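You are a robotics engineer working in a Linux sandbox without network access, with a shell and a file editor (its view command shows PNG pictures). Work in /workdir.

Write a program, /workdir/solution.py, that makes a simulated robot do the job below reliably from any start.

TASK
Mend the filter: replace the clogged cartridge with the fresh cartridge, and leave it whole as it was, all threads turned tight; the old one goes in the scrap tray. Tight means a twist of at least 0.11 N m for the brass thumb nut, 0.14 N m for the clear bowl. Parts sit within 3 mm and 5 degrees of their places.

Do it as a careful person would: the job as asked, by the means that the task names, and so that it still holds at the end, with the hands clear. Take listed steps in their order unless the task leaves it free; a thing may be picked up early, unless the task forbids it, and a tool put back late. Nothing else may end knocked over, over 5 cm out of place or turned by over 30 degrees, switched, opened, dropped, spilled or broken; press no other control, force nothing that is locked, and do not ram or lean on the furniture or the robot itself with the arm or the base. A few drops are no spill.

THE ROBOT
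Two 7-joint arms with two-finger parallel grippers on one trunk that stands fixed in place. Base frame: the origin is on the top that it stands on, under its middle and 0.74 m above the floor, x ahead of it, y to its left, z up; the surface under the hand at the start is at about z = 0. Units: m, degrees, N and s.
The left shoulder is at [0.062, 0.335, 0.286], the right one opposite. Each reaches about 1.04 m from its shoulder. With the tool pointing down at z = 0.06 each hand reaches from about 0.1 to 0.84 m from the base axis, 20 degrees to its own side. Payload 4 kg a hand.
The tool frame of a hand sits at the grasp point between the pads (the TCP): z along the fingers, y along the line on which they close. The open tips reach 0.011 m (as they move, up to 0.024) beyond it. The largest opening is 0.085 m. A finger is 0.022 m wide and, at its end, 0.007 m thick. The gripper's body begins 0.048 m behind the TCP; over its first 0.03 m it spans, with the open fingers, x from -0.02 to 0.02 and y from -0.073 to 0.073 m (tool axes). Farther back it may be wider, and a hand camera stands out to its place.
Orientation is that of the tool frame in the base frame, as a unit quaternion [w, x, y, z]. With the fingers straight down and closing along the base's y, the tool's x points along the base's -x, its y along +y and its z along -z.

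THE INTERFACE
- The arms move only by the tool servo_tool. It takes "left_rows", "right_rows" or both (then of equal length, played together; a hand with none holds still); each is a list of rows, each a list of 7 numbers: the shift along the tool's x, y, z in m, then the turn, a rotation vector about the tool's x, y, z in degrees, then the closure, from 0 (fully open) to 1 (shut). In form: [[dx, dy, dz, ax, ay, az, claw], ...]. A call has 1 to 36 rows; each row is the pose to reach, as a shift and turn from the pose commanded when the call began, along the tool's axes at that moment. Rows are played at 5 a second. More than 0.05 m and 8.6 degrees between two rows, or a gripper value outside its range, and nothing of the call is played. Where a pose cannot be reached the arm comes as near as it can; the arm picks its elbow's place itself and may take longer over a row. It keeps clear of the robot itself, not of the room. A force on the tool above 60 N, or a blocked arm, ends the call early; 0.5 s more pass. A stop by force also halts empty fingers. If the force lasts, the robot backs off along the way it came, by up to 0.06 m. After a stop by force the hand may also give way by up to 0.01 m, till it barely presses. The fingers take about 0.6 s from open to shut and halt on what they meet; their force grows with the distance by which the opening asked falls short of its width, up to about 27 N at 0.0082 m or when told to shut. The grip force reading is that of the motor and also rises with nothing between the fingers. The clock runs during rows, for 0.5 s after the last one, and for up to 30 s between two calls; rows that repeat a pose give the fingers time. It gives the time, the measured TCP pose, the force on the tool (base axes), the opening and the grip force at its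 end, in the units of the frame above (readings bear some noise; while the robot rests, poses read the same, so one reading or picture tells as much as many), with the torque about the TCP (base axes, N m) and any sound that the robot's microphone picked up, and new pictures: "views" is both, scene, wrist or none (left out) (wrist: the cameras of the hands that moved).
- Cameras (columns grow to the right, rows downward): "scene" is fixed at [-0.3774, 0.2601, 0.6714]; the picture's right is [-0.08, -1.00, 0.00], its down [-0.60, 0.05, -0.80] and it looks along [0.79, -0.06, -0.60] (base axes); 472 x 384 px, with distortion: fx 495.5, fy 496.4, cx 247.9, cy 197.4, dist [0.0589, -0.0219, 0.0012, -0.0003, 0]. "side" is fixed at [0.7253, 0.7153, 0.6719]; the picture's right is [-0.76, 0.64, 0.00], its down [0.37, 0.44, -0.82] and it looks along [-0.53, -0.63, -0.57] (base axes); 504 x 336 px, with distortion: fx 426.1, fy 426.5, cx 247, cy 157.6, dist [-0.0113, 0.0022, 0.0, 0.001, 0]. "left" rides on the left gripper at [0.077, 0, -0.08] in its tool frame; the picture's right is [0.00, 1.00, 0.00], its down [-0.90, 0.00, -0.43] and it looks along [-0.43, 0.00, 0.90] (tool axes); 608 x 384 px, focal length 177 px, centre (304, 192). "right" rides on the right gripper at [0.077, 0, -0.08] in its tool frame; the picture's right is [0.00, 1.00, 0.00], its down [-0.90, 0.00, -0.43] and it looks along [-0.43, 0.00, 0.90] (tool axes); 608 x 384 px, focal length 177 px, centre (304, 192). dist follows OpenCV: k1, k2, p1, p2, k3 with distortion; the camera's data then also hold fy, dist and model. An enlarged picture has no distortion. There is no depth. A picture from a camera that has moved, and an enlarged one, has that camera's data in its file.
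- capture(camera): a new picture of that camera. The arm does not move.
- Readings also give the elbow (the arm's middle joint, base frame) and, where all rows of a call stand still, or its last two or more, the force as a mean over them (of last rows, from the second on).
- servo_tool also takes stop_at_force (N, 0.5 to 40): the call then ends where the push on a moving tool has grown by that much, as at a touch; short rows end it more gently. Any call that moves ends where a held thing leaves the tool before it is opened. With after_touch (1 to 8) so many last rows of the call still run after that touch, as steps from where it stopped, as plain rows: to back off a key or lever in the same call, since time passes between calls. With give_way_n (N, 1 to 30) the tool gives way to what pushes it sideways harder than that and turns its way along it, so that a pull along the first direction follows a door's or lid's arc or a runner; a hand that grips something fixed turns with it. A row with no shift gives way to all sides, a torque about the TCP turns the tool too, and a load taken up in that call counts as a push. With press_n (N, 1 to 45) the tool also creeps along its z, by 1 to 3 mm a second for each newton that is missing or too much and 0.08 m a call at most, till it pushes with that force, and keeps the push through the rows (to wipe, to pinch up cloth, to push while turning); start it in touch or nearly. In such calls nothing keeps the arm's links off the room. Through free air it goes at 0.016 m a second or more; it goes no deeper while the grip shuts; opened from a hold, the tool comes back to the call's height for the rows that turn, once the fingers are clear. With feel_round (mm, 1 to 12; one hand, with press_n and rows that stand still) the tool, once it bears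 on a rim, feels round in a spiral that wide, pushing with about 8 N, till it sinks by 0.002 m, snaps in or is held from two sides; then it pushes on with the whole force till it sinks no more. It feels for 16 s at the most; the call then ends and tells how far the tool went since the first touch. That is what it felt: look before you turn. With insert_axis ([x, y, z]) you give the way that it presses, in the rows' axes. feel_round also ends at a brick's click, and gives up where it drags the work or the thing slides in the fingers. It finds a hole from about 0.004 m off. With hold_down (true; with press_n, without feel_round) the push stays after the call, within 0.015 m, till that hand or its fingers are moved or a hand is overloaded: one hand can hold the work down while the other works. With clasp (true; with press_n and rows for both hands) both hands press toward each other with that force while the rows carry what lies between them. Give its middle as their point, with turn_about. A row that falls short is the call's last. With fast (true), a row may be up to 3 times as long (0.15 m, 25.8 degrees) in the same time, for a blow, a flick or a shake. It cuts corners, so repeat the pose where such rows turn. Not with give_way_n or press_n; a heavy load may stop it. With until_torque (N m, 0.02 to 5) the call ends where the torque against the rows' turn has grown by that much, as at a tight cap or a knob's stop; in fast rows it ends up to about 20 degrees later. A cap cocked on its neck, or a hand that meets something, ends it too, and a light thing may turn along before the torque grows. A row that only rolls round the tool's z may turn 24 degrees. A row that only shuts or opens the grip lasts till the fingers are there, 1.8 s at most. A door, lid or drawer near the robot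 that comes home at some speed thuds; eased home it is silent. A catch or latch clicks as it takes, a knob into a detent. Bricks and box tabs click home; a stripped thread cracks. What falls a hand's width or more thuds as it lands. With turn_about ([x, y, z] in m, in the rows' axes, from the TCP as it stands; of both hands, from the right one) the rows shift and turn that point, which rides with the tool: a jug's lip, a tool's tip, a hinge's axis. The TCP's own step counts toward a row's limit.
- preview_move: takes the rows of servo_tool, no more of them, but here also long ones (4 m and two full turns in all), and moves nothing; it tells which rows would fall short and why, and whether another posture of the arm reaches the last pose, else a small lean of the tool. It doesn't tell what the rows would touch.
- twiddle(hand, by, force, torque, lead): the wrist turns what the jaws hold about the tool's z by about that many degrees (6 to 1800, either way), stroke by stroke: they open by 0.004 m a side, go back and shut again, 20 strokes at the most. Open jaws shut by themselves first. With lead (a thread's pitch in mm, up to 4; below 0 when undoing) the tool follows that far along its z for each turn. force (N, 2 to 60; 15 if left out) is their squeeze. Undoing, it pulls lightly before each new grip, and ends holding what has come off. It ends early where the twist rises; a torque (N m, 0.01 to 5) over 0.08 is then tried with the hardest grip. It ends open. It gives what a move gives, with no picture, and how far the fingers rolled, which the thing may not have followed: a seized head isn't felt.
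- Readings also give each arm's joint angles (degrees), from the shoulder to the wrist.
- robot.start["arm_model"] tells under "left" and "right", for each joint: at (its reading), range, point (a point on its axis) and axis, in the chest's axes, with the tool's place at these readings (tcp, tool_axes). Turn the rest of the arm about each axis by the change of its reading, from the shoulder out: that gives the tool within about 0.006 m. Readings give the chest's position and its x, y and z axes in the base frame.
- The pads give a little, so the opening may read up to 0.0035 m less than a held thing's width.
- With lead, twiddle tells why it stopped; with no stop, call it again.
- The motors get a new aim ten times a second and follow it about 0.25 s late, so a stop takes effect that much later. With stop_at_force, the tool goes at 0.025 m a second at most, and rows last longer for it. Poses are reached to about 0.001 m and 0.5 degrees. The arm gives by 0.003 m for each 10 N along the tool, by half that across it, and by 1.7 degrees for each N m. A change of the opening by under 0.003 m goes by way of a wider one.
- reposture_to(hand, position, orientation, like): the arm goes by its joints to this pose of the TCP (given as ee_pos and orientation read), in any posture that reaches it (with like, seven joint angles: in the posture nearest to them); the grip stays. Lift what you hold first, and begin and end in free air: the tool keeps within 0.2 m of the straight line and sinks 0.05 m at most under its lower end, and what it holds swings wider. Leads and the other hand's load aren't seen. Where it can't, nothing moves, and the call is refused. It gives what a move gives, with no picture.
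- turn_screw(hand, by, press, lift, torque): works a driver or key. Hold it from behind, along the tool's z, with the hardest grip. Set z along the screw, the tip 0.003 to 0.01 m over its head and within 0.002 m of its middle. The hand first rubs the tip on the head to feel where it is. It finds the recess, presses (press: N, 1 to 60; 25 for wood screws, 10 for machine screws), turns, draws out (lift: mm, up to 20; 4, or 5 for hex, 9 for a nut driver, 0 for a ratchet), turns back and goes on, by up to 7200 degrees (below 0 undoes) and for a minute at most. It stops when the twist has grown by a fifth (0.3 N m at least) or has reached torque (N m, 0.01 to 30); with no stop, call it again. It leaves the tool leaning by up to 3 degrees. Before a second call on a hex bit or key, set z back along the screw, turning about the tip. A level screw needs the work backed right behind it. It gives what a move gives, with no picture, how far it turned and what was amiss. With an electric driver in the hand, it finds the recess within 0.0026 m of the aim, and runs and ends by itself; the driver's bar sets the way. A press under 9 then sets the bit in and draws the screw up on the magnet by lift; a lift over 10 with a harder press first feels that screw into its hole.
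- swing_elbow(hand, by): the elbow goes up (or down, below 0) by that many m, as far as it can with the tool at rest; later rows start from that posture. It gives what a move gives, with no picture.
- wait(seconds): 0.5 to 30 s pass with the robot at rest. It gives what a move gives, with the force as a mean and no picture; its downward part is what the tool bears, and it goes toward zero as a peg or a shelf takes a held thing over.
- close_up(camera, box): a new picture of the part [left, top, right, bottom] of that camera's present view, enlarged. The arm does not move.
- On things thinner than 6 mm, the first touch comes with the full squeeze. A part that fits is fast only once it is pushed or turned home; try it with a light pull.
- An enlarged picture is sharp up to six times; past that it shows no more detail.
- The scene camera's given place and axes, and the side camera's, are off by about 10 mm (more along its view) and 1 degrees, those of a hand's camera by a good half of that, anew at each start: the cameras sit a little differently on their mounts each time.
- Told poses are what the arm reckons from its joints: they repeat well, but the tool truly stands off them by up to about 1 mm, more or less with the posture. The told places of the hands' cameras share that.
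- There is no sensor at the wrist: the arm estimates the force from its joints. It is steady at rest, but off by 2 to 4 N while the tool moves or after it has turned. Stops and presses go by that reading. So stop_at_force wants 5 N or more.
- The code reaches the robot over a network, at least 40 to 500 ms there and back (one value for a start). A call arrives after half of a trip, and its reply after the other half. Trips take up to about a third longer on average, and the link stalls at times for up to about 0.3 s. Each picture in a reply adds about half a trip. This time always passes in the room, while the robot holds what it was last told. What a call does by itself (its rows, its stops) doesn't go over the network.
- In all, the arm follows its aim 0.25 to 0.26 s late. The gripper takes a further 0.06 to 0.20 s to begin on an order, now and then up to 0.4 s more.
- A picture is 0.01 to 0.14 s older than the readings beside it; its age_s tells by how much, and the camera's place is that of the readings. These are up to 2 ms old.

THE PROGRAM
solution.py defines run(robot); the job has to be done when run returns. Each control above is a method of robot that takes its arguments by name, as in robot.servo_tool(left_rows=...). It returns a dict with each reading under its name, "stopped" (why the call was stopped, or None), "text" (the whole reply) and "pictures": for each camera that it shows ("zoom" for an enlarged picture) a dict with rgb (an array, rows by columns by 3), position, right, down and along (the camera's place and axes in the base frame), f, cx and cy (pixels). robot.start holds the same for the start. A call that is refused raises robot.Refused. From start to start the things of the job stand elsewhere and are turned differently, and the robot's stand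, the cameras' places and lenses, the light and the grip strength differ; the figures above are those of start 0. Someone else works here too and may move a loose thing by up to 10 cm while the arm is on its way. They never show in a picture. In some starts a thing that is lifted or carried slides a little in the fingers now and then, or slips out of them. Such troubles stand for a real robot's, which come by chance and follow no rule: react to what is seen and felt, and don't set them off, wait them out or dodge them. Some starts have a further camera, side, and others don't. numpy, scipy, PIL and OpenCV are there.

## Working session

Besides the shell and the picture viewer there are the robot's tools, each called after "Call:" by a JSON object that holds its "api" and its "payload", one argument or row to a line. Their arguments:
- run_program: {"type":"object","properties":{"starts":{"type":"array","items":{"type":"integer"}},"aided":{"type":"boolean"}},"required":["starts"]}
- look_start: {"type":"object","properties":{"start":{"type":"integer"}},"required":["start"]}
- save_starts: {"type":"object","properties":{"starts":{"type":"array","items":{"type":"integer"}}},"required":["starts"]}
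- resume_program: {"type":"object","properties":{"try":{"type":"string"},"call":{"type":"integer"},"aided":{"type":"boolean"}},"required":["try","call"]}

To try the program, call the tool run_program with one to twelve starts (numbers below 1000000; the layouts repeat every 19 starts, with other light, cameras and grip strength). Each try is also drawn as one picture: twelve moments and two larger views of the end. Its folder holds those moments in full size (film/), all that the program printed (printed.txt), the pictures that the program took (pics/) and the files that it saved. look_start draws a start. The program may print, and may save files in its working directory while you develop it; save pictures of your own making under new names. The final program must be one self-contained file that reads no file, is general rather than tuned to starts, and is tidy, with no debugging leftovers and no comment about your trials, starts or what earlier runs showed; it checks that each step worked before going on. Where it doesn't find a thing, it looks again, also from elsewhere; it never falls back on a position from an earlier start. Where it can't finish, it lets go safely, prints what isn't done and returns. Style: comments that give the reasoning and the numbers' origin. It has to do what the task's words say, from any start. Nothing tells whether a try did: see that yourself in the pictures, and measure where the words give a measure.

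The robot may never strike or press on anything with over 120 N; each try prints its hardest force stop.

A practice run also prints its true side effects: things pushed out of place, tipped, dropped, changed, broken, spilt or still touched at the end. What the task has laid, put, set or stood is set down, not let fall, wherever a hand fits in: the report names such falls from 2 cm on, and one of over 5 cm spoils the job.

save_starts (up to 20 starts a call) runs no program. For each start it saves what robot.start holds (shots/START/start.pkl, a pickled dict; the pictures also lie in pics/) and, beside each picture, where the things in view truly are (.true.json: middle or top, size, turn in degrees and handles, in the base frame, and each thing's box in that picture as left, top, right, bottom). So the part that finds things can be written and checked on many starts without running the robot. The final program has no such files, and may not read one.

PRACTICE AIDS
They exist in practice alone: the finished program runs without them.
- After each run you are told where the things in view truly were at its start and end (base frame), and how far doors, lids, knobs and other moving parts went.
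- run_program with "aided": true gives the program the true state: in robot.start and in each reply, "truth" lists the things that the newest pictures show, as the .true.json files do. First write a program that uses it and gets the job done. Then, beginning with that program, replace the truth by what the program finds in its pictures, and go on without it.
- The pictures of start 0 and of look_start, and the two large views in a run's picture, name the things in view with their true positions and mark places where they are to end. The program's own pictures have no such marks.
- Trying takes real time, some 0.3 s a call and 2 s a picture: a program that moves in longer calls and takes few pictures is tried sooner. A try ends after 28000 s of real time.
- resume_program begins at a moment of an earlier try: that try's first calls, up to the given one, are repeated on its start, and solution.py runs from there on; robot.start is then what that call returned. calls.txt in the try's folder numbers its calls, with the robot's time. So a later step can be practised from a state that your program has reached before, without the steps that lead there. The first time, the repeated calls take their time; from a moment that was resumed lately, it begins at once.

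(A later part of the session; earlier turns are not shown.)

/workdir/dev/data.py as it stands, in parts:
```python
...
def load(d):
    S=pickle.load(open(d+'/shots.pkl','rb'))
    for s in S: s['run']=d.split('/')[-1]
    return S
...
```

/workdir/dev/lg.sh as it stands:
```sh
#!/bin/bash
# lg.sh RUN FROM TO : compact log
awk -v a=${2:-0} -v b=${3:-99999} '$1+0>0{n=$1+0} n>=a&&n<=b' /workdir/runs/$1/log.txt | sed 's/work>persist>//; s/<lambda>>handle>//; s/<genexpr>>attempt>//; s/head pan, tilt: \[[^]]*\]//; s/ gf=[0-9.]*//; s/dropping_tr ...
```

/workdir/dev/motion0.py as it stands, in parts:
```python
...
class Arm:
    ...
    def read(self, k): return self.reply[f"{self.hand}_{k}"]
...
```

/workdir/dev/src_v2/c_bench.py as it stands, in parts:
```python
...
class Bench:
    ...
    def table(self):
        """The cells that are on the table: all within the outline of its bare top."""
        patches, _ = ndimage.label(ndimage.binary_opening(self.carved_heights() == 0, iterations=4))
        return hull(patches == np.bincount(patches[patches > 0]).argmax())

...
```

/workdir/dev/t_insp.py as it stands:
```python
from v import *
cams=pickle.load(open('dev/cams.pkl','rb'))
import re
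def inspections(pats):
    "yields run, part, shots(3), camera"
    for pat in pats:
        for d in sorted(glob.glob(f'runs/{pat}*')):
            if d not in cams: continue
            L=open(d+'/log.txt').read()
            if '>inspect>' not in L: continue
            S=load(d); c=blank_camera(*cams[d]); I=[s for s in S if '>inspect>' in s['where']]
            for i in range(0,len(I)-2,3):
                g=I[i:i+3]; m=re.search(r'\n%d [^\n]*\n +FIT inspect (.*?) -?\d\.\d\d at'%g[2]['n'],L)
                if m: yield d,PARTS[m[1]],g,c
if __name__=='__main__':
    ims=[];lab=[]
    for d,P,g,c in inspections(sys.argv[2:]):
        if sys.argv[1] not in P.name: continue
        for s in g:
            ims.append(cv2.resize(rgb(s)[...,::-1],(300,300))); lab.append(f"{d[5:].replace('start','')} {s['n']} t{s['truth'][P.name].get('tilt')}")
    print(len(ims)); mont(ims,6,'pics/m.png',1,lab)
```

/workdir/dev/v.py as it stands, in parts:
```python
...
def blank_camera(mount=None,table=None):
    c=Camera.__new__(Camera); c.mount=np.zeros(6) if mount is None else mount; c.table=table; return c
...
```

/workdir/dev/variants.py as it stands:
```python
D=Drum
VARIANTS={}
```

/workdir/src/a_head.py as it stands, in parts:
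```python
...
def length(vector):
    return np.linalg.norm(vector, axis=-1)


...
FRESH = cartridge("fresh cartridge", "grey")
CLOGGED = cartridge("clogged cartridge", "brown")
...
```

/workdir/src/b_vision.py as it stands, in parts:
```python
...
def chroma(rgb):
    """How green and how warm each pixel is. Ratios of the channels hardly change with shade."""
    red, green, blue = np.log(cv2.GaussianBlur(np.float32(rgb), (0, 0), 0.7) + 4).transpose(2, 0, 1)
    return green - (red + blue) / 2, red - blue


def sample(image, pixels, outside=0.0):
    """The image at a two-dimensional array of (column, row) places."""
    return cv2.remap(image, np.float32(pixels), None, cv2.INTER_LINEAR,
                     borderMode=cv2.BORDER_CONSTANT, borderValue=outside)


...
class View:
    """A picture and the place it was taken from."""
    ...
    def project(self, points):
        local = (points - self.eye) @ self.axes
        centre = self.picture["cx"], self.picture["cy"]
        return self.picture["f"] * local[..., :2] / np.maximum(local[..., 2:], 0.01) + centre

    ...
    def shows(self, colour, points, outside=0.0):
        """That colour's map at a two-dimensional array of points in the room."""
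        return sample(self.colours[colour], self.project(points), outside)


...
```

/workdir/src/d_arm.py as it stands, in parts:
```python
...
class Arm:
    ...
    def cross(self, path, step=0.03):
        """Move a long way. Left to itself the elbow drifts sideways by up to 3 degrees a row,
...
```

```bash
cd /workdir && sed -i 's/ gf=\[0-9.\]\*\/\/;/ gf=[0-9.]*\/\/; s\/dropping_travel>travel\/travel\/;/' dev/lg.sh; cat > dev/ls.sh <<'EOF'
#!/bin/bash
# short log: no travelling
W=${W:-200} /workdir/dev/lg.sh "$@" | grep -v "preview_move every\|cross>move [0-9]* t=[^a-z]*p=[^a-z]*hd=[^a-z]*tilt=[^a-z]*o=[0-9. ]*$\|close_up close_up\|swing_elbow\|circle\|travel>.*o=[0-9. ]*$\|capture taken" | sed "s/ F=\[[^]]*\]//; s/{'stop_at_force': \([0-9]*\)}/f\1/; s/ t=[0-9.]*//"
EOF
chmod +x dev/ls.sh; dev/ls.sh 016_start3 330 440 | head -90
```

```text
330 slip_on>let_go>release>open_to 1 p=[0.2225 0.0751 0.0954] hd=68 tilt=0.3 o=0.0525 
331 slip_on>let_go>move 4 p=[0.2217 0.0755 0.1492] hd=68 tilt=0.4 o=0.0525 
 FIT check_home fresh 0.54 at [0.2217 0.0751 0.0725] ax [0. 0. 1.] moved [-0.5 0.2 0.5] ERR [-0.3 1.1 0.5] tilt 0
337 pick_up>open_to 1 p=[0.2914 0.1893 0.1064] hd=70 tilt=0.2 o=0.0444 
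 FIT confirm nut 0.87 at [0.2916 0.1902 0.008 ] ax [0. 0. 1.] moved [0.2 0.3 0. ] ERR [-0.4 0.2 0. ] tilt 0
 FIT confirm nut 0.67 at [0.291 0.1887 0.008 ] ax [ 0. 0. -1.] moved [-0.3 -1.1 0. ] ERR [-1. -1.3 0. ] tilt 0
339 pick_up>creep>move 11 f10 p=[0.2912 0.1904 0.0561] hd=70 tilt=0.1 o=0.0444 
 FIT confirm nut 0.86 at [0.2917 0.1904 0.008 ] ax [0. 0. 1.] moved [0.1 0.2 0. ] ERR [-0.3 0.4 0. ] tilt 0
 FIT confirm nut 0.65 at [0.2909 0.1883 0.008 ] ax [ 0. 0. -1.] moved [-0.6 -1.9 0. ] ERR [-1.1 -1.7 0. ] tilt 0
341 pick_up 7 f10 p=[0.2921 0.1908 0.0259] hd=70 tilt=0.5 o=0.0444 
342 pick_up>grip>open_to 1 p=[0.2918 0.1912 0.027] hd=70 tilt=0.2 o=0.0255 
347 screw_on>lower_onto_filter>move 17 p=[0.2219 0.0746 0.1533] hd=-156 tilt=0.1 o=0.0255 
 FIT check_hold nut 0.70 at [0.2232 0.0761 0.1337] ax [-0.02 -0.01 1. ] moved [ 0.6 1.2 -0.6] ERR [ 0.2 0.1 -0.3] tilt 0
 FIT check_hold nut 0.70 at [0.2233 0.0763 0.1334] ax [-0.02 -0.01 1. ] moved [ 0.7 1.3 -0.9] ERR [ 0.3 0.3 -0.6] tilt 0
349 screw_on>lower_onto_filter 11 f8 p=[0.2214 0.0747 0.1363] hd=-157 tilt=0.2 o=0.0255 row 9: TOUCH
350 screw_on>lower_onto_filter>press 6 {'press_n': 8} p=[0.2215 0.075 0.1363] hd=-157 tilt=0.1 o=0.0255 
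351 screw_on>lower_onto_filter>press>nudge 1 p=[0.2216 0.075 0.1363] hd=-157 tilt=0.1 o=0.0255 
352 screw_on>lower_onto_filter>press 6 {'press_n': 8 'feel_round': 4} p=[0.221 0.0732 0.131] hd=-157 tilt=0.7 o=0.0252 the right tool went since the first touch: [-0.0004 -0.00
353 screw_on>lower_onto_filter>press>nudge 1 p=[0.221 0.0734 0.1343] hd=-157 tilt=0.6 o=0.0252 
## screw the nut tight: it does not go down onto the filter
354 get_rid>comes_off>nudge 1 p=[0.2209 0.0731 0.1385] hd=-157 tilt=0.7 o=0.0252 
 FIT check_hold nut 0.56 at [ 0.149 -0.0692 0.0676] ax [-0. -0.01 1. ] moved [-0.3 0.4 0.3] ERR [-0. 0.8 0.6] tilt 1
 FIT check_hold nut 0.58 at [ 0.1489 -0.0699 0.0667] ax [-0. -0.01 1. ] moved [-0.3 -0.2 -0.6] ERR [-0.1 0.1 -0.3] tilt 1
363 get_rid>put_aside>touch_down 10 f10 p=[0.1504 -0.07 0.0391] hd=80 tilt=0.5 o=0.0252 
364 get_rid>put_aside>touch_down 20 f6 p=[0.1499 -0.0692 0.0272] hd=80 tilt=0.2 o=0.0252 row 8: TOUCH
365 get_rid>put_aside>let_go>release>open_to 1 p=[0.1499 -0.0692 0.0271] hd=80 tilt=0.2 o=0.0444 
366 get_rid>put_aside>let_go>move 4 p=[0.1502 -0.0698 0.0756] hd=80 tilt=0.0 o=0.0444 
 FIT confirm nut 0.85 at [ 0.1497 -0.07 0.008 ] ax [0. 0. 1.] moved [-0. 0.1 0. ] ERR [-0.3 1. 0. ] tilt 0
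 FIT confirm nut 0.68 at [ 0.1495 -0.0719 0.008 ] ax [ 0. 0. -1.] moved [-0.3 -1.8 0. ] ERR [-0.5 -0.9 0. ] tilt 0
372 pick_up>open_to 1 p=[0.1499 -0.0706 0.1072] hd=70 tilt=0.2 o=0.0444 
 FIT confirm nut 0.84 at [ 0.1493 -0.07 0.008 ] ax [0. 0. 1.] moved [-0.5 0. 0. ] ERR [-0.7 1. 0. ] tilt 0
 FIT confirm nut 0.75 at [ 0.1487 -0.0714 0.008 ] ax [ 0. 0. -1.] moved [-1. -1.4 0. ] ERR [-1.3 -0.4 0. ] tilt 0
374 pick_up>creep>move 11 f10 p=[0.1496 -0.0697 0.0561] hd=70 tilt=0.2 o=0.0444 
 FIT confirm nut 0.84 at [ 0.1496 -0.0697 0.008 ] ax [0. 0. 1.] moved [0.3 0.2 0. ] ERR [-0.4 1.3 0. ] tilt 0
 FIT confirm nut 0.65 at [ 0.1488 -0.0718 0.008 ] ax [ 0. 0. -1.] moved [-0.5 -1.8 0. ] ERR [-1.2 -0.8 0. ] tilt 0
376 pick_up 7 f10 p=[0.149 -0.0689 0.0257] hd=70 tilt=0.4 o=0.0444 
377 pick_up>grip>open_to 1 p=[0.1489 -0.0689 0.0258] hd=70 tilt=0.4 o=0.0255 
382 screw_on>lower_onto_filter>move 17 p=[0.222 0.0748 0.1513] hd=-157 tilt=0.2 o=0.0252 
 FIT check_hold nut 0.69 at [0.2231 0.0766 0.1316] ax [-0.04 -0.02 1. ] moved [ 0.6 1.5 -1.9] ERR [ 0.1 0.6 -0.4] tilt 1
 FIT check_hold nut 0.70 at [0.2233 0.0767 0.1312] ax [-0.04 -0.02 1. ] moved [ 0.7 1.6 -2.3] ERR [ 0.3 0.7 -0.8] tilt 1
384 screw_on>lower_onto_filter 10 f8 p=[0.2216 0.0745 0.1367] hd=-157 tilt=0.3 o=0.0252 row 8: TOUCH
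385 screw_on>lower_onto_filter>press 6 {'press_n': 8} p=[0.2216 0.0746 0.1367] hd=-157 tilt=0.3 o=0.0252 
386 screw_on>lower_onto_filter>press>nudge 1 p=[0.2217 0.0747 0.1368] hd=-157 tilt=0.3 o=0.0252 
387 screw_on>lower_onto_filter>press 6 {'press_n': 8 'feel_round': 4} p=[0.2213 0.073 0.1314] hd=-156 tilt=0.2 o=0.0252 the right tool went since the first touch: [-0.0003 -0.
388 screw_on>lower_onto_filter>press>nudge 1 p=[0.2213 0.0729 0.1341] hd=-156 tilt=0.3 o=0.0252 
## screw the nut tight: it does not go down onto the filter
389 get_rid>comes_off>nudge 1 p=[0.2216 0.0727 0.1392] hd=-156 tilt=0.2 o=0.0252 
 FIT check_hold nut 0.67 at [ 0.1503 -0.0698 0.0652] ax [ 0. -0.02 1. ] moved [-0.4 0. -2.1] ERR [-0.7 0.2 -0.8] tilt 1
 FIT check_hold nut 0.67 at [ 0.1503 -0.0699 0.0651] ax [ 0. -0.02 1. ] moved [-0.4 -0. -2.2] ERR [-0.7 0.1 -0.9] tilt 1
397 get_rid>put_aside>touch_down 10 f10 p=[0.1504 -0.0693 0.0401] hd=80 tilt=0.7 o=0.0252 
398 get_rid>put_aside>touch_down 21 f6 p=[0.1501 -0.0686 0.0276] hd=80 tilt=0.9 o=0.0252 row 8: TOUCH
399 get_rid>put_aside>let_go>release>open_to 1 p=[0.1501 -0.0686 0.0276] hd=80 tilt=0.9 o=0.0444 
400 get_rid>put_aside>let_go>move 4 p=[0.1504 -0.0689 0.0758] hd=80 tilt=0.9 o=0.0444 
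 FIT confirm nut 0.84 at [ 0.1493 -0.0697 0.008 ] ax [0. 0. 1.] moved [-0.6 -0. 0. ] ERR [-0.7 0.3 0. ] tilt 0
 FIT confirm nut 0.69 at [ 0.149 -0.0717 0.008 ] ax [ 0. 0. -1.] moved [-0.8 -2. 0. ] ERR [-1. -1.7 0. ] tilt 0
406 pick_up>open_to 1 p=[0.1489 -0.0701 0.1057] hd=70 tilt=0.2 o=0.0444 
 FIT confirm nut 0.84 at [ 0.1494 -0.0696 0.008 ] ax [0. 0. 1.] moved [0.1 0.1 0. ] ERR [-0.6 0.4 0. ] tilt 0
 FIT confirm nut 0.75 at [ 0.1488 -0.071 0.008 ] ax [ 0. 0. -1.] moved [-0.4 -1.3 0. ] ERR [-1.2 -1. 0. ] tilt 0
408 pick_up>creep>move 10 f10 p=[0.1492 -0.07 0.0566] hd=70 tilt=0.1 o=0.0444 
 FIT confirm nut 0.84 at [ 0.1494 -0.0694 0.008 ] ax [0. 0. 1.] moved [0. 0.2 0. ] ERR [-0.6 0.6 0. ] tilt 0
 FIT confirm nut 0.65 at [ 0.1487 -0.0715 0.008 ] ax [ 0. 0. -1.] moved [-0.6 -1.9 0. ] ERR [-1.3 -1.5 0. ] tilt 0
410 pick_up 7 f10 p=[0.1497 -0.0694 0.0254] hd=70 tilt=0.1 o=0.0444 
411 pick_up>grip>open_to 1 p=[0.1497 -0.0693 0.0256] hd=70 tilt=0.1 o=0.0259 
416 screw_on>lower_onto_filter>move 17 p=[0.2224 0.0749 0.1511] hd=-157 tilt=0.4 o=0.0259 
 FIT check_hold nut 0.71 at [0.2238 0.0766 0.1331] ax [-0.03 -0.02 1. ] moved [ 1.1 1.6 -0.4] ERR [-0.2 0.6 -0.9] tilt 1
 FIT check_hold nut 0.72 at [0.2238 0.0767 0.1331] ax [-0.03 -0.02 1. ] moved [ 1.1 1.6 -0.4] ERR [-0.2 0.7 -0.9] tilt 1
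418 screw_on>lower_onto_filter 10 f8 p=[0.2207 0.0747 0.1342] hd=-157 tilt=0.2 o=0.0259 row 9: TOUCH
419 screw_on>lower_onto_filter>press 6 {'press_n': 8} p=[0.2206 0.0746 0.1342] hd=-157 tilt=0.3 o=0.0259 
420 screw_on>lower_onto_filter>press>nudge 1 p=[0.2207 0.0747 0.1342] hd=-157 tilt=0.3 o=0.0259 
421 screw_on>lower_onto_filter>press 6 {'press_n': 8 'feel_round': 4} p=[0.2216 0.0731 0.1292] hd=-157 tilt=0.5 o=0.0255 the right tool went since the first touch: [0.0008 -0
422 screw_on>lower_onto_filter>press>nudge 1 p=[0.2214 0.0725 0.1316] hd=-157 tilt=0.5 o=0.0255 
423 screw_on>spin 25 {'press_n': 5} p=[0.2235 0.0723 0.1281] hd=-67 tilt=0.5 o=0.0255 
424 screw_on>nudge 1 p=[0.2235 0.0723 0.1282] hd=-67 tilt=0.4 o=0.0255 
425 screw_on>comes_off>nudge 1 p=[0.2235 0.0723 0.1282] hd=-67 tilt=0.4 o=0.0255 
426 screw_on>comes_off>nudge 1 p=[0.2235 0.0723 0.1282] hd=-67 tilt=0.4 o=0.0255 
427 screw_on>regrip>release>open_to 1 p=[0.2235 0.0724 0.1283] hd=-67 tilt=0.4 o=0.0444 
428 screw_on>regrip>spin 25 p=[0.2239 0.0726 0.1299] hd=-157 tilt=0.4 o=0.0444 
429 screw_on>regrip>move 1 p=[0.2217 0.0737 0.1285] hd=-157 tilt=0.4 o=0.0444 
430 screw_on>regrip>grip>open_to 1 p=[0.222 0.0732 0.1285] hd=-157 tilt=0.3 o=0.0255 
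431 screw_on>spin 25 {'until_torque': 0.5} p=[0.2232 0.0729 0.1279] hd=-67 tilt=0.3 o=0.0255 
432 screw_on>regrip>release>open_to 1 p=[0.223 0.0736 0.1279] hd=-67 tilt=0.3 o=0.0444 
433 screw_on>regrip>spin 25 p=[0.2233 0.074 0.128] hd=-157 tilt=0.2 o=0.0444 
434 screw_on>regrip>move 1 p=[0.2222 0.0748 0.1289] hd=-157 tilt=0.2 o=0.0444 
435 screw_on>regrip>grip>open_to 1 p=[0.2218 0.0732 0.129] hd=-157 tilt=0.2 o=0.0255 
436 screw_on>spin 25 {'until_torque': 0.5} p=[0.2233 0.0727 0.128] hd=-67 tilt=0.3 o=0.0255 
437 screw_on>regrip>release>open_to 1 p=[0.2233 0.0728 0.1281] hd=-67 tilt=0.2 o=0.0444 
438 screw_on>regrip>spin 25 p=[0.2233 0.0734 0.1281] hd=-157 tilt=0.0 o=0.0444 
439 screw_on>regrip>move 1 p=[0.2222 0.0755 0.1278] hd=-157 tilt=0.0 o=0.0444 
440 screw_on>regrip>grip>open_to 1 p=[0.2227 0.0738 0.127] hd=-157 tilt=0.1 o=0.0255 
```

```bash
cd /workdir && dev/ls.sh 016_start17 210 385 | grep -v "FIT inspect\|find>" | head -70; grep -n "left the tool" runs/016_start17/log.txt | sed 's/work>persist>.*handle>//; s/F=.*o=/o=/; s/q=.*el=[^]]*\]//' | cut -c1-220
```

```text
222 pick_up>open_to 1 p=[0.1291 -0.031 0.1077] hd=-160 tilt=9.8 o=0.0522 
 FIT confirm clogged 0.76 at [ 0.1024 -0.041 0.017 ] ax [0.94 0.35 0. ] moved [0.2 0.2 0. ] ERR [ 0.4 -0. 0. ] tilt 90
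224 pick_up>creep>move 9 f10 p=[0.1214 -0.0347 0.0642] hd=-160 tilt=10.0 o=0.0522 
 FIT confirm clogged 0.72 at [ 0.102 -0.0409 0.017 ] ax [0.94 0.35 0. ] moved [-0.3 0.1 0. ] ERR [0. 0.1 0. ] tilt 90
226 pick_up 8 f10 p=[0.1152 -0.0357 0.0285] hd=-160 tilt=10.2 o=0.0522 
227 pick_up>grip>open_to 1 p=[0.1148 -0.0356 0.0286] hd=-160 tilt=10.1 o=0.0337 
## put the clogged in the scrap tray: it slipped out of the fingers
269 pick_up>open_to 1 p=[0.2235 0.0274 0.1075] hd=-68 tilt=9.8 o=0.0522 
 FIT confirm clogged 0.86 at [0.2206 0.0325 0.017 ] ax [-0.38 0.93 0. ] moved [-0.3 0.2 0. ] ERR [-0.4 0.5 0. ] tilt 90
271 pick_up>creep>move 9 f10 p=[0.2191 0.037 0.0645] hd=-68 tilt=9.9 o=0.0522 
 FIT confirm clogged 0.13 at [0.2131 0.0112 0.017 ] ax [-0.38 0.93 0. ] moved [ -7.5 -21.3 0. ] ERR [ 44.1 -20.8 0. ] tilt 90
## put the clogged in the scrap tray: it is no longer where it was
307 pick_up>open_to 1 p=[0.1808 0.0276 0.1092] hd=-18 tilt=0.4 o=0.0522 
 FIT confirm clogged 0.81 at [0.1691 0.0316 0.017 ] ax [ 0.95 -0.32 0. ] moved [-0.3 0.1 0. ] ERR [ 0.1 -0.4 0. ] tilt 90
309 pick_up>creep>move 9 f10 p=[0.18 0.0271 0.0648] hd=-19 tilt=0.2 o=0.0522 
 FIT confirm clogged 0.80 at [0.1689 0.0315 0.017 ] ax [ 0.95 -0.32 0. ] moved [-0.2 -0.2 0. ] ERR [-0.1 -0.5 0. ] tilt 90
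311 pick_up 8 f10 p=[0.1811 0.0276 0.0292] hd=-18 tilt=0.3 o=0.0522 
312 pick_up>grip>open_to 1 p=[0.1811 0.0276 0.029] hd=-18 tilt=0.3 o=0.0329 
315 put_in_tray>travel>cross>move 4 p=[0.1886 0.0137 0.1038] hd=-13 tilt=8.6 o=0.0 row 3: the held thing left the tool; the commanded pose is now the measured one
## put the clogged in the scrap tray: it slipped out of the fingers
354 pick_up>open_to 1 p=[0.1501 0.047 0.0968] hd=-9 tilt=29.8 o=0.0522 
 FIT confirm clogged 0.73 at [0.0934 0.0575 0.017 ] ax [ 0.94 -0.33 0. ] moved [-0.1 0. 0. ] ERR [-0.6 0.5 0. ] tilt 90
356 pick_up>creep>move 9 f10 p=[0.1281 0.0489 0.059] hd=-10 tilt=29.9 o=0.0522 
 FIT confirm clogged 0.72 at [0.0929 0.0573 0.017 ] ax [ 0.94 -0.33 0. ] moved [-0.4 -0.1 0. ] ERR [-1.1 0.3 0. ] tilt 90
358 pick_up 8 f10 p=[0.1099 0.052 0.0274] hd=-9 tilt=30.2 o=0.0522 
359 pick_up>grip>open_to 1 p=[0.1101 0.0519 0.0273] hd=-9 tilt=30.2 o=0.0329 
360 put_in_tray>plan_tray_spot>choose>can_follow preview_move left hand would fall short: row 35 (row 35: the arm would meet the robot's body; short by 0.02 m and 0.0 degrees; another posture of the a
372 put_in_tray>touch_down 10 f10 p=[0.2208 0.1487 0.0635] hd=-150 tilt=49.9 o=0.0329 
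373 put_in_tray>touch_down 32 f6 p=[0.2215 0.1489 0.0537] hd=-150 tilt=49.8 o=0.0329 row 8: TOUCH
375 put_in_tray>let_go>release>open_to 1 p=[0.2215 0.1489 0.0536] hd=-150 tilt=49.9 o=0.0514 
376 put_in_tray>let_go>move 4 p=[0.2572 0.1692 0.0884] hd=-150 tilt=49.7 o=0.0514 
377 put_in_tray>rise>move 4 p=[0.257 0.1689 0.1603] hd=-150 tilt=49.7 o=0.0514 
375:315 put_in_tray>dropping_travel>travel>cross>move 4  t=499.3 p=[0.1886, 0.0137, 0.1038] hd=-13 tilt=8.6 o=0.0 gf=31.1  stopped in row 3 (left hand): the held thing left the tool; the commanded pose is now the measure
```

```bash
cd /workdir && n=$(grep -n blocked runs/016_start10/log.txt | head -1 | cut -d: -f2 | cut -d' ' -f1); awk -v a=$((n-6)) -v b=$((n+3)) '$1+0>=a&&$1+0<=b' runs/016_start10/log.txt | sed 's/work>persist>.*handle>//; s/ gf=[0-9.]*//; s/dropping_travel>//' | cut -c1-300; echo; grep -B4 "fell short" runs/016_start8/log.txt | sed 's/work>persist>.*handle>//; s/ gf=[0-9.]*//; s/dropping_travel>//' | cut -c1-420; echo;  dev/ls.sh 016_start9 465 600 | grep -v "FIT inspect\|find>" | head -50
```

```text
276 slip_on>lower_onto_filter>put_aside>travel>cross>raise_elbow swing_elbow {'by': 0.3} t=454.4 p=[0.3226, -0.0441, 0.1197] hd=102 tilt=40.0 F=[-2.8, 0.5, 1.5] o=0.0328 q=[9, 30, -10, 130, -68, 38, 146] el=[0.27, -0.3, 0.65] right hand out of reach, approached as far as the arm can: row 1
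277 slip_on>lower_onto_filter>put_aside>travel>cross>move 5  t=456.0 p=[0.2301, -0.0191, 0.1187] hd=120 tilt=59.9 F=[-1.7, 0.7, 2.4] o=0.0328 q=[3, 46, -16, 132, -68, 50, 171] el=[0.36, -0.32, 0.58] 
278 slip_on>lower_onto_filter>put_aside>travel>move 1  t=456.8 p=[0.2306, -0.0191, 0.1031] hd=120 tilt=60.0 F=[-3.2, 1.2, 3.2] o=0.0328 q=[2, 49, -16, 131, -70, 49, 174] el=[0.38, -0.32, 0.56] 
279 slip_on>lower_onto_filter>put_aside>touch_down 10 {'stop_at_force': 10} t=459.4 p=[0.2306, -0.0198, 0.0564] hd=120 tilt=59.9 F=[0.6, 0.2, -0.3] o=0.0328 q=[-8, 62, -30, 130, -66, 33, 176] el=[0.42, -0.39, 0.49] 
280 slip_on>lower_onto_filter>put_aside>touch_down 29 {'stop_at_force': 6} t=461.7 p=[0.2304, -0.0199, 0.045] hd=120 tilt=59.9 F=[-0.1, -1.4, 0.5] o=0.0328 q=[-14, 67, -38, 129, -57, 25, 168] el=[0.43, -0.43, 0.45] stopped in row 9 (right hand): TOUCH
281 slip_on>lower_onto_filter>put_aside>let_go>release>open_to 1  t=462.7 p=[0.2303, -0.0199, 0.045] hd=120 tilt=59.9 F=[-0.2, -1.2, -0.3] o=0.052 q=[-14, 67, -38, 129, -57, 25, 168] el=[0.43, -0.43, 0.45] 
282 slip_on>lower_onto_filter>put_aside>let_go>move 4  t=464.2 p=[0.2408, -0.0491, 0.0682] hd=121 tilt=60.2 F=[0.3, 0.5, -0.6] o=0.052 q=[-19, 64, -39, 128, -42, 30, 154] el=[0.41, -0.46, 0.48] the right upper arm leant on something, up to 46 N | hardest press of base, trunk or arm so far: 40 N | st
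283 pick_up>plan_grasp>choose>can_follow preview_move  every row is in reach
284 pick_up>travel>rise>move 3  t=465.9 p=[0.242, -0.0495, 0.113] hd=121 tilt=60.1 F=[0.8, -0.4, -0.8] o=0.052 q=[-21, 56, -42, 129, -42, 34, 149] el=[0.38, -0.46, 0.53] the right upper arm leant on something, up to 16 N | hardest press of base, trunk or arm so far: 40 N | stops so far: 1
285 pick_up>travel>cross>raise_elbow swing_elbow {'by': 0.3} t=467.7 p=[0.2418, -0.0493, 0.1131] hd=121 tilt=60.2 F=[-0.2, -0.1, -0.9] o=0.052 q=[-3, 47, -16, 130, -60, 52, 169] el=[0.37, -0.35, 0.57] right hand out of reach, approached as far as the arm can: row 1 | hardest press of base, trunk or 

117 put_aside>let_go>move 5  t=215.0 p=[0.215, 0.1785, 0.0727] hd=-161 tilt=59.2 F=[-1.5, -0.3, 1.1] o=0.0715 q=[49, 90, -54, 21, 10, 118, 127] el=[0.34, -0.02, 0.29] 
118 put_aside>confirm>close_up close_up  
   FIT confirm clear bowl 0.65 at [0.1491 0.1546 0.0405] ax [0. 0. 1.] moved [-0.5 -0.7  0. ] ERR [-0.9 -1.4 -0.5] tilt 0
119 unscrew>over_filter>travel>rise>move 3  t=217.3 p=[0.2141, 0.1769, 0.0793] hd=-161 tilt=59.3 F=[-0.2, -1.8, -0.1] o=0.0715 q=[50, 87, -36, 22, -6, 118, 130] el=[0.33, -0.01, 0.31] right hand out of reach, approached as far as the arm can: row 1 (row 1: joint 6 at its end (1 is at the shoulder); short by 0.007 m and 2.0 degrees)
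## take off the brass thumb nut: the arm fell short of its aim

465 screw_on>regrip>spin 10 p=[0.2051 -0.09 0.1241] hd=-11 tilt=0.4 o=0.0443 
466 screw_on>regrip>grip>open_to 1 p=[0.2053 -0.0899 0.125] hd=-11 tilt=0.4 o=0.0259 
467 screw_on>release>open_to 1 p=[0.2053 -0.0899 0.1249] hd=-11 tilt=0.4 o=0.0439 
468 screw_on>tighten twiddle {'by': 540 'lead': 1.0 'force': 25 'torque': 0.2} p=[0.2047 -0.09 0.1245] hd=-72 tilt=0.3 o=0.0396 fingers rolled: 94.0 | strokes: 3 | stopped: t
469 screw_on>tighten twiddle {'by': 540 'lead': 1.0 'force': 25 'torque': 0.2} p=[0.2047 -0.0899 0.1243] hd=-81 tilt=0.4 o=0.0385 fingers rolled: 8.0 | strokes: 2 | stopped: t
470 screw_on>tighten>open_to 1 p=[0.2046 -0.0899 0.1243] hd=-81 tilt=0.4 o=0.0443 
 FIT check_home nut 0.81 at [ 0.2051 -0.09 0.1055] ax [0. 0. 1.] moved [-0.1 0.1 -0.5] ERR [ 0.1 0. -0.5] tilt 0
477 pick_up>open_to 1 p=[0.1947 -0.2643 0.1424] hd=-80 tilt=0.5 o=0.0716 
 FIT confirm clear bowl 0.64 at [ 0.1953 -0.2642 0.0405] ax [0. 0. 1.] moved [0.5 0.1 0. ] ERR [ 0.3 -0.2 -0.5] tilt 0
479 pick_up>creep>move 7 f10 p=[0.1949 -0.2639 0.1112] hd=-80 tilt=0.4 o=0.0716 
 FIT confirm clear bowl 0.64 at [ 0.1951 -0.2643 0.0405] ax [0. 0. 1.] moved [-0.2 -0.1 0. ] ERR [ 0.1 -0.3 -0.5] tilt 0
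481 pick_up 10 f10 p=[0.1953 -0.2646 0.0615] hd=-80 tilt=0.2 o=0.0716 
482 pick_up>grip>open_to 1 p=[0.1954 -0.2647 0.0622] hd=-80 tilt=0.2 o=0.0529 
484 screw_on>lower_onto_filter>travel>cross>move 4 p=[0.1967 -0.2608 0.129] hd=-80 tilt=0.2 o=0.0 row 2: the held thing left the tool; the commanded pose is now the measured 
## screw the clear bowl tight: it slipped out of the fingers
519 pick_up>open_to 1 p=[0.2472 -0.276 0.1144] hd=6 tilt=20.0 o=0.0644 
 FIT confirm clear bowl 0.50 at [ 0.269 -0.2717 0.0265] ax [ 1. -0.08 0. ] moved [-0.3 0.2 0. ] ERR [ 1. 0.3 -0.5] tilt 91
521 pick_up>creep>move 7 f10 p=[0.2575 -0.2743 0.0834] hd=6 tilt=20.0 o=0.0644 
 FIT confirm clear bowl 0.51 at [ 0.2691 -0.2715 0.0265] ax [ 1. -0.08 0. ] moved [0.1 0.2 0. ] ERR [ 1.1 0.5 -0.5] tilt 91
523 pick_up 10 f10 p=[0.275 -0.273 0.0379] hd=6 tilt=20.0 o=0.0644 
524 pick_up>grip>open_to 1 p=[0.2748 -0.2722 0.0386] hd=6 tilt=20.4 o=0.0533 
533 screw_on>lower_onto_filter>put_aside>touch_down 10 f10 p=[0.0852 -0.1329 0.0492] hd=-140 tilt=20.3 o=0.0533 
534 screw_on>lower_onto_filter>put_aside>touch_down 25 f6 p=[0.0854 -0.1338 0.0391] hd=-140 tilt=20.5 o=0.0533 row 9: TOUCH
535 screw_on>lower_onto_filter>put_aside>let_go>release>open_to 1 p=[0.0853 -0.1338 0.039] hd=-140 tilt=20.5 o=0.0716 
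536 screw_on>lower_onto_filter>put_aside>let_go>move 5 p=[0.1037 -0.1182 0.1022] hd=-140 tilt=20.5 o=0.0716 
 FIT confirm clear bowl 0.46 at [ 0.0926 -0.1289 0.0265] ax [-0.77 -0.64 0. ] moved [2.9 1.3 0. ] ERR [-0.4 0.1 -0.5] tilt 91
543 screw_on>lower_onto_filter>pick_up>open_to 1 p=[0.0503 -0.164 0.1061] hd=-140 tilt=29.7 o=0.0716 
 FIT confirm clear bowl 0.37 at [ 0.094 -0.1272 0.0265] ax [-0.77 -0.64 0. ] moved [1.4 1.7 0. ] ERR [ 1. 1.8 -0.5] tilt 91
545 screw_on>lower_onto_filter>pick_up>creep>move 7 f10 p=[0.0638 -0.1529 0.079] hd=-140 tilt=29.8 o=0.0716 
 FIT confirm clear bowl 0.33 at [ 0.0934 -0.1276 0.0265] ax [-0.77 -0.64 0. ] moved [-0.6 -0.4 0. ] ERR [ 0.4 1.4 -0.5] tilt 91
547 screw_on>lower_onto_filter>pick_up 10 f10 p=[0.0814 -0.1371 0.0366] hd=-140 tilt=30.3 o=0.0716 
548 screw_on>lower_onto_filter>pick_up>grip>open_to 1 p=[0.0813 -0.1373 0.0368] hd=-140 tilt=30.3 o=0.0536 
549 screw_on>lower_onto_filter>put_aside>plan_spot>choose>can_follow preview_move left hand would fall short: row 10 11 12 13 14 15 16 17 18 19 20 21 22 23 24 25 26 27 28 29 30 31 (row 10: the arm wou
552 screw_on>lower_onto_filter>put_aside>travel>cross>move 6 p=[0.1391 -0.1497 0.1779] hd=-140 tilt=18.2 o=0.0 heard: thud | row 6: the held thing left the tool; the commanded
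## screw the clear bowl tight: it slipped out of the fingers
585 pick_up>open_to 1 p=[0.1306 -0.0746 0.1428] hd=-50 tilt=0.4 o=0.0709 
 FIT confirm clear bowl 0.67 at [ 0.1307 -0.0745 0.0405] ax [0. 0. 1.] moved [-0.1 -0. 0. ] ERR [-0.3 0.5 -0.5] tilt 0
587 pick_up>creep>move 7 f10 p=[0.1301 -0.0744 0.1104] hd=-50 tilt=0.1 o=0.0709 
 FIT confirm clear bowl 0.68 at [ 0.1308 -0.0745 0.0405] ax [0. 0. 1.] moved [ 0.1 -0. 0. ] ERR [-0.2 0.5 -0.5] tilt 0
589 pick_up 10 f10 p=[0.1308 -0.0741 0.0622] hd=-50 tilt=0.1 o=0.0709 
590 pick_up>grip>open_to 1 p=[0.1309 -0.0744 0.0625] hd=-50 tilt=0.3 o=0.0536 
595 screw_on>lower_onto_filter>move 17 p=[0.2049 -0.0899 0.1884] hd=64 tilt=0.6 o=0.0536 
596 screw_on>lower_onto_filter 28 f8 p=[0.205 -0.0892 0.1147] hd=64 tilt=0.3 o=0.0536 row 28: TOUCH
597 screw_on>lower_onto_filter>press 6 {'press_n': 8} p=[0.205 -0.0893 0.1147] hd=64 tilt=0.3 o=0.0536 
598 screw_on>lower_onto_filter>press>nudge 1 p=[0.205 -0.0892 0.1147] hd=64 tilt=0.3 o=0.0536 
599 screw_on>spin 25 {'press_n': 5} p=[0.2039 -0.0898 0.1127] hd=154 tilt=0.2 o=0.0536 
600 screw_on>nudge 1 p=[0.204 -0.0898 0.1127] hd=154 tilt=0.2 o=0.0536 
```

```bash
cd /workdir && cat > /tmp/t5.py <<'EOF'
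import sys; sys.path.insert(0,'dev')
from t_loc import *
res={FRESH.name:[],CLOGGED.name:[]}
for d in sorted(cams):
    if not d[5:8] in ('013','014','015','016'): continue
    L=open(d+'/log.txt').read(); S={s['n']:s for s in load(d)}; c=blank_camera(*cams[d])
    for m in re.finditer(r'\n(\d+) [^\n]*\n +FIT (confirm|inspect) (\w+ cartridge) (\d\.\d\d) at \[(.*?)\] ax \[(.*?)\]',L):
        if float(m[4])<.45: continue
        v=View(pic(S[int(m[1])]),c); mid=np.array(m[5].split(),float); ax=np.array(m[6].split(),float)
        toward=np.cross(ax,np.cross(v.eye-mid,ax)); toward/=length(toward); side=np.cross(ax,toward)
        pts=mid+0.016*toward+np.linspace(-.012,.012,7)[:,None,None]*ax+np.linspace(-.006,.006,7)[:,None]*side
        green,warm=chroma(v.rgb); 
        res[m[3]].append((sample(warm-c.table[1],v.project(pts)).mean(),v.shows('yellow',pts).mean(),v.shows('brown',pts).mean(),v.shows('grey',pts).mean(),abs(ax[2]),np.degrees(np.arccos(abs(ax@(v.eye-mid))/length(v.eye-mid)))))
for k,r in res.items():
    r=np.array(r); r=r[r[:,5]>12]; print(k,len(r)); print(np.percentile(r,[0,10,50,90,100],axis=0))
EOF
python3 /tmp/t5.py
```

```text
fresh cartridge 123
[[-0.23  0.    0.    0.29  0.   14.61]
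 [ 0.02  0.    0.    0.58  0.   21.83]
 [ 0.1   0.03  0.02  0.69  1.   28.23]
 [ 0.12  0.09  0.07  0.86  1.   46.02]
 [ 0.15  0.15  0.11  0.95  1.   89.79]]
clogged cartridge 85
[[ 0.47  0.96  0.22  0.    0.   21.14]
 [ 0.54  0.98  0.5   0.    0.   22.4 ]
 [ 0.61  1.    0.61  0.    1.   27.91]
 [ 0.67  1.    0.75  0.02  1.   63.67]
 [ 0.71  1.    0.79  0.02  1.   78.85]]
```

```bash
cd /workdir; wc -l src/*.py; cat dev/build.sh; cat dev/ed.py
```

```text
  159 src/a_head.py
  225 src/b_vision.py
  154 src/c_bench.py
  247 src/d_arm.py
  601 src/e_job.py
 1386 total
#!/bin/bash
# build.sh [extra harness files...] : final program + harness
cd /workdir; cat src/[a-z]_*.py "$@" > solution.py; python3 -m pyflakes solution.py 2>/dev/null; python3 -m py_compile solution.py && wc -l solution.py
def sub(f,a,b,n=1):
    f='/workdir/src/'+f if '/' not in f else f
    s=open(f).read(); assert s.count(a)>=1,(f,'missing',a[:60]); assert n==0 or s.count(a)==n,(f,s.count(a),a[:60])
    open(f,'w').write(s.replace(a,b))
def cut(f,a,b,new):
    f='/workdir/src/'+f if '/' not in f else f
    s=open(f).read(); i=s.index(a); j=s.index(b,i+1) if b else len(s)
    open(f,'w').write(s[:i]+new+s[j:])
```

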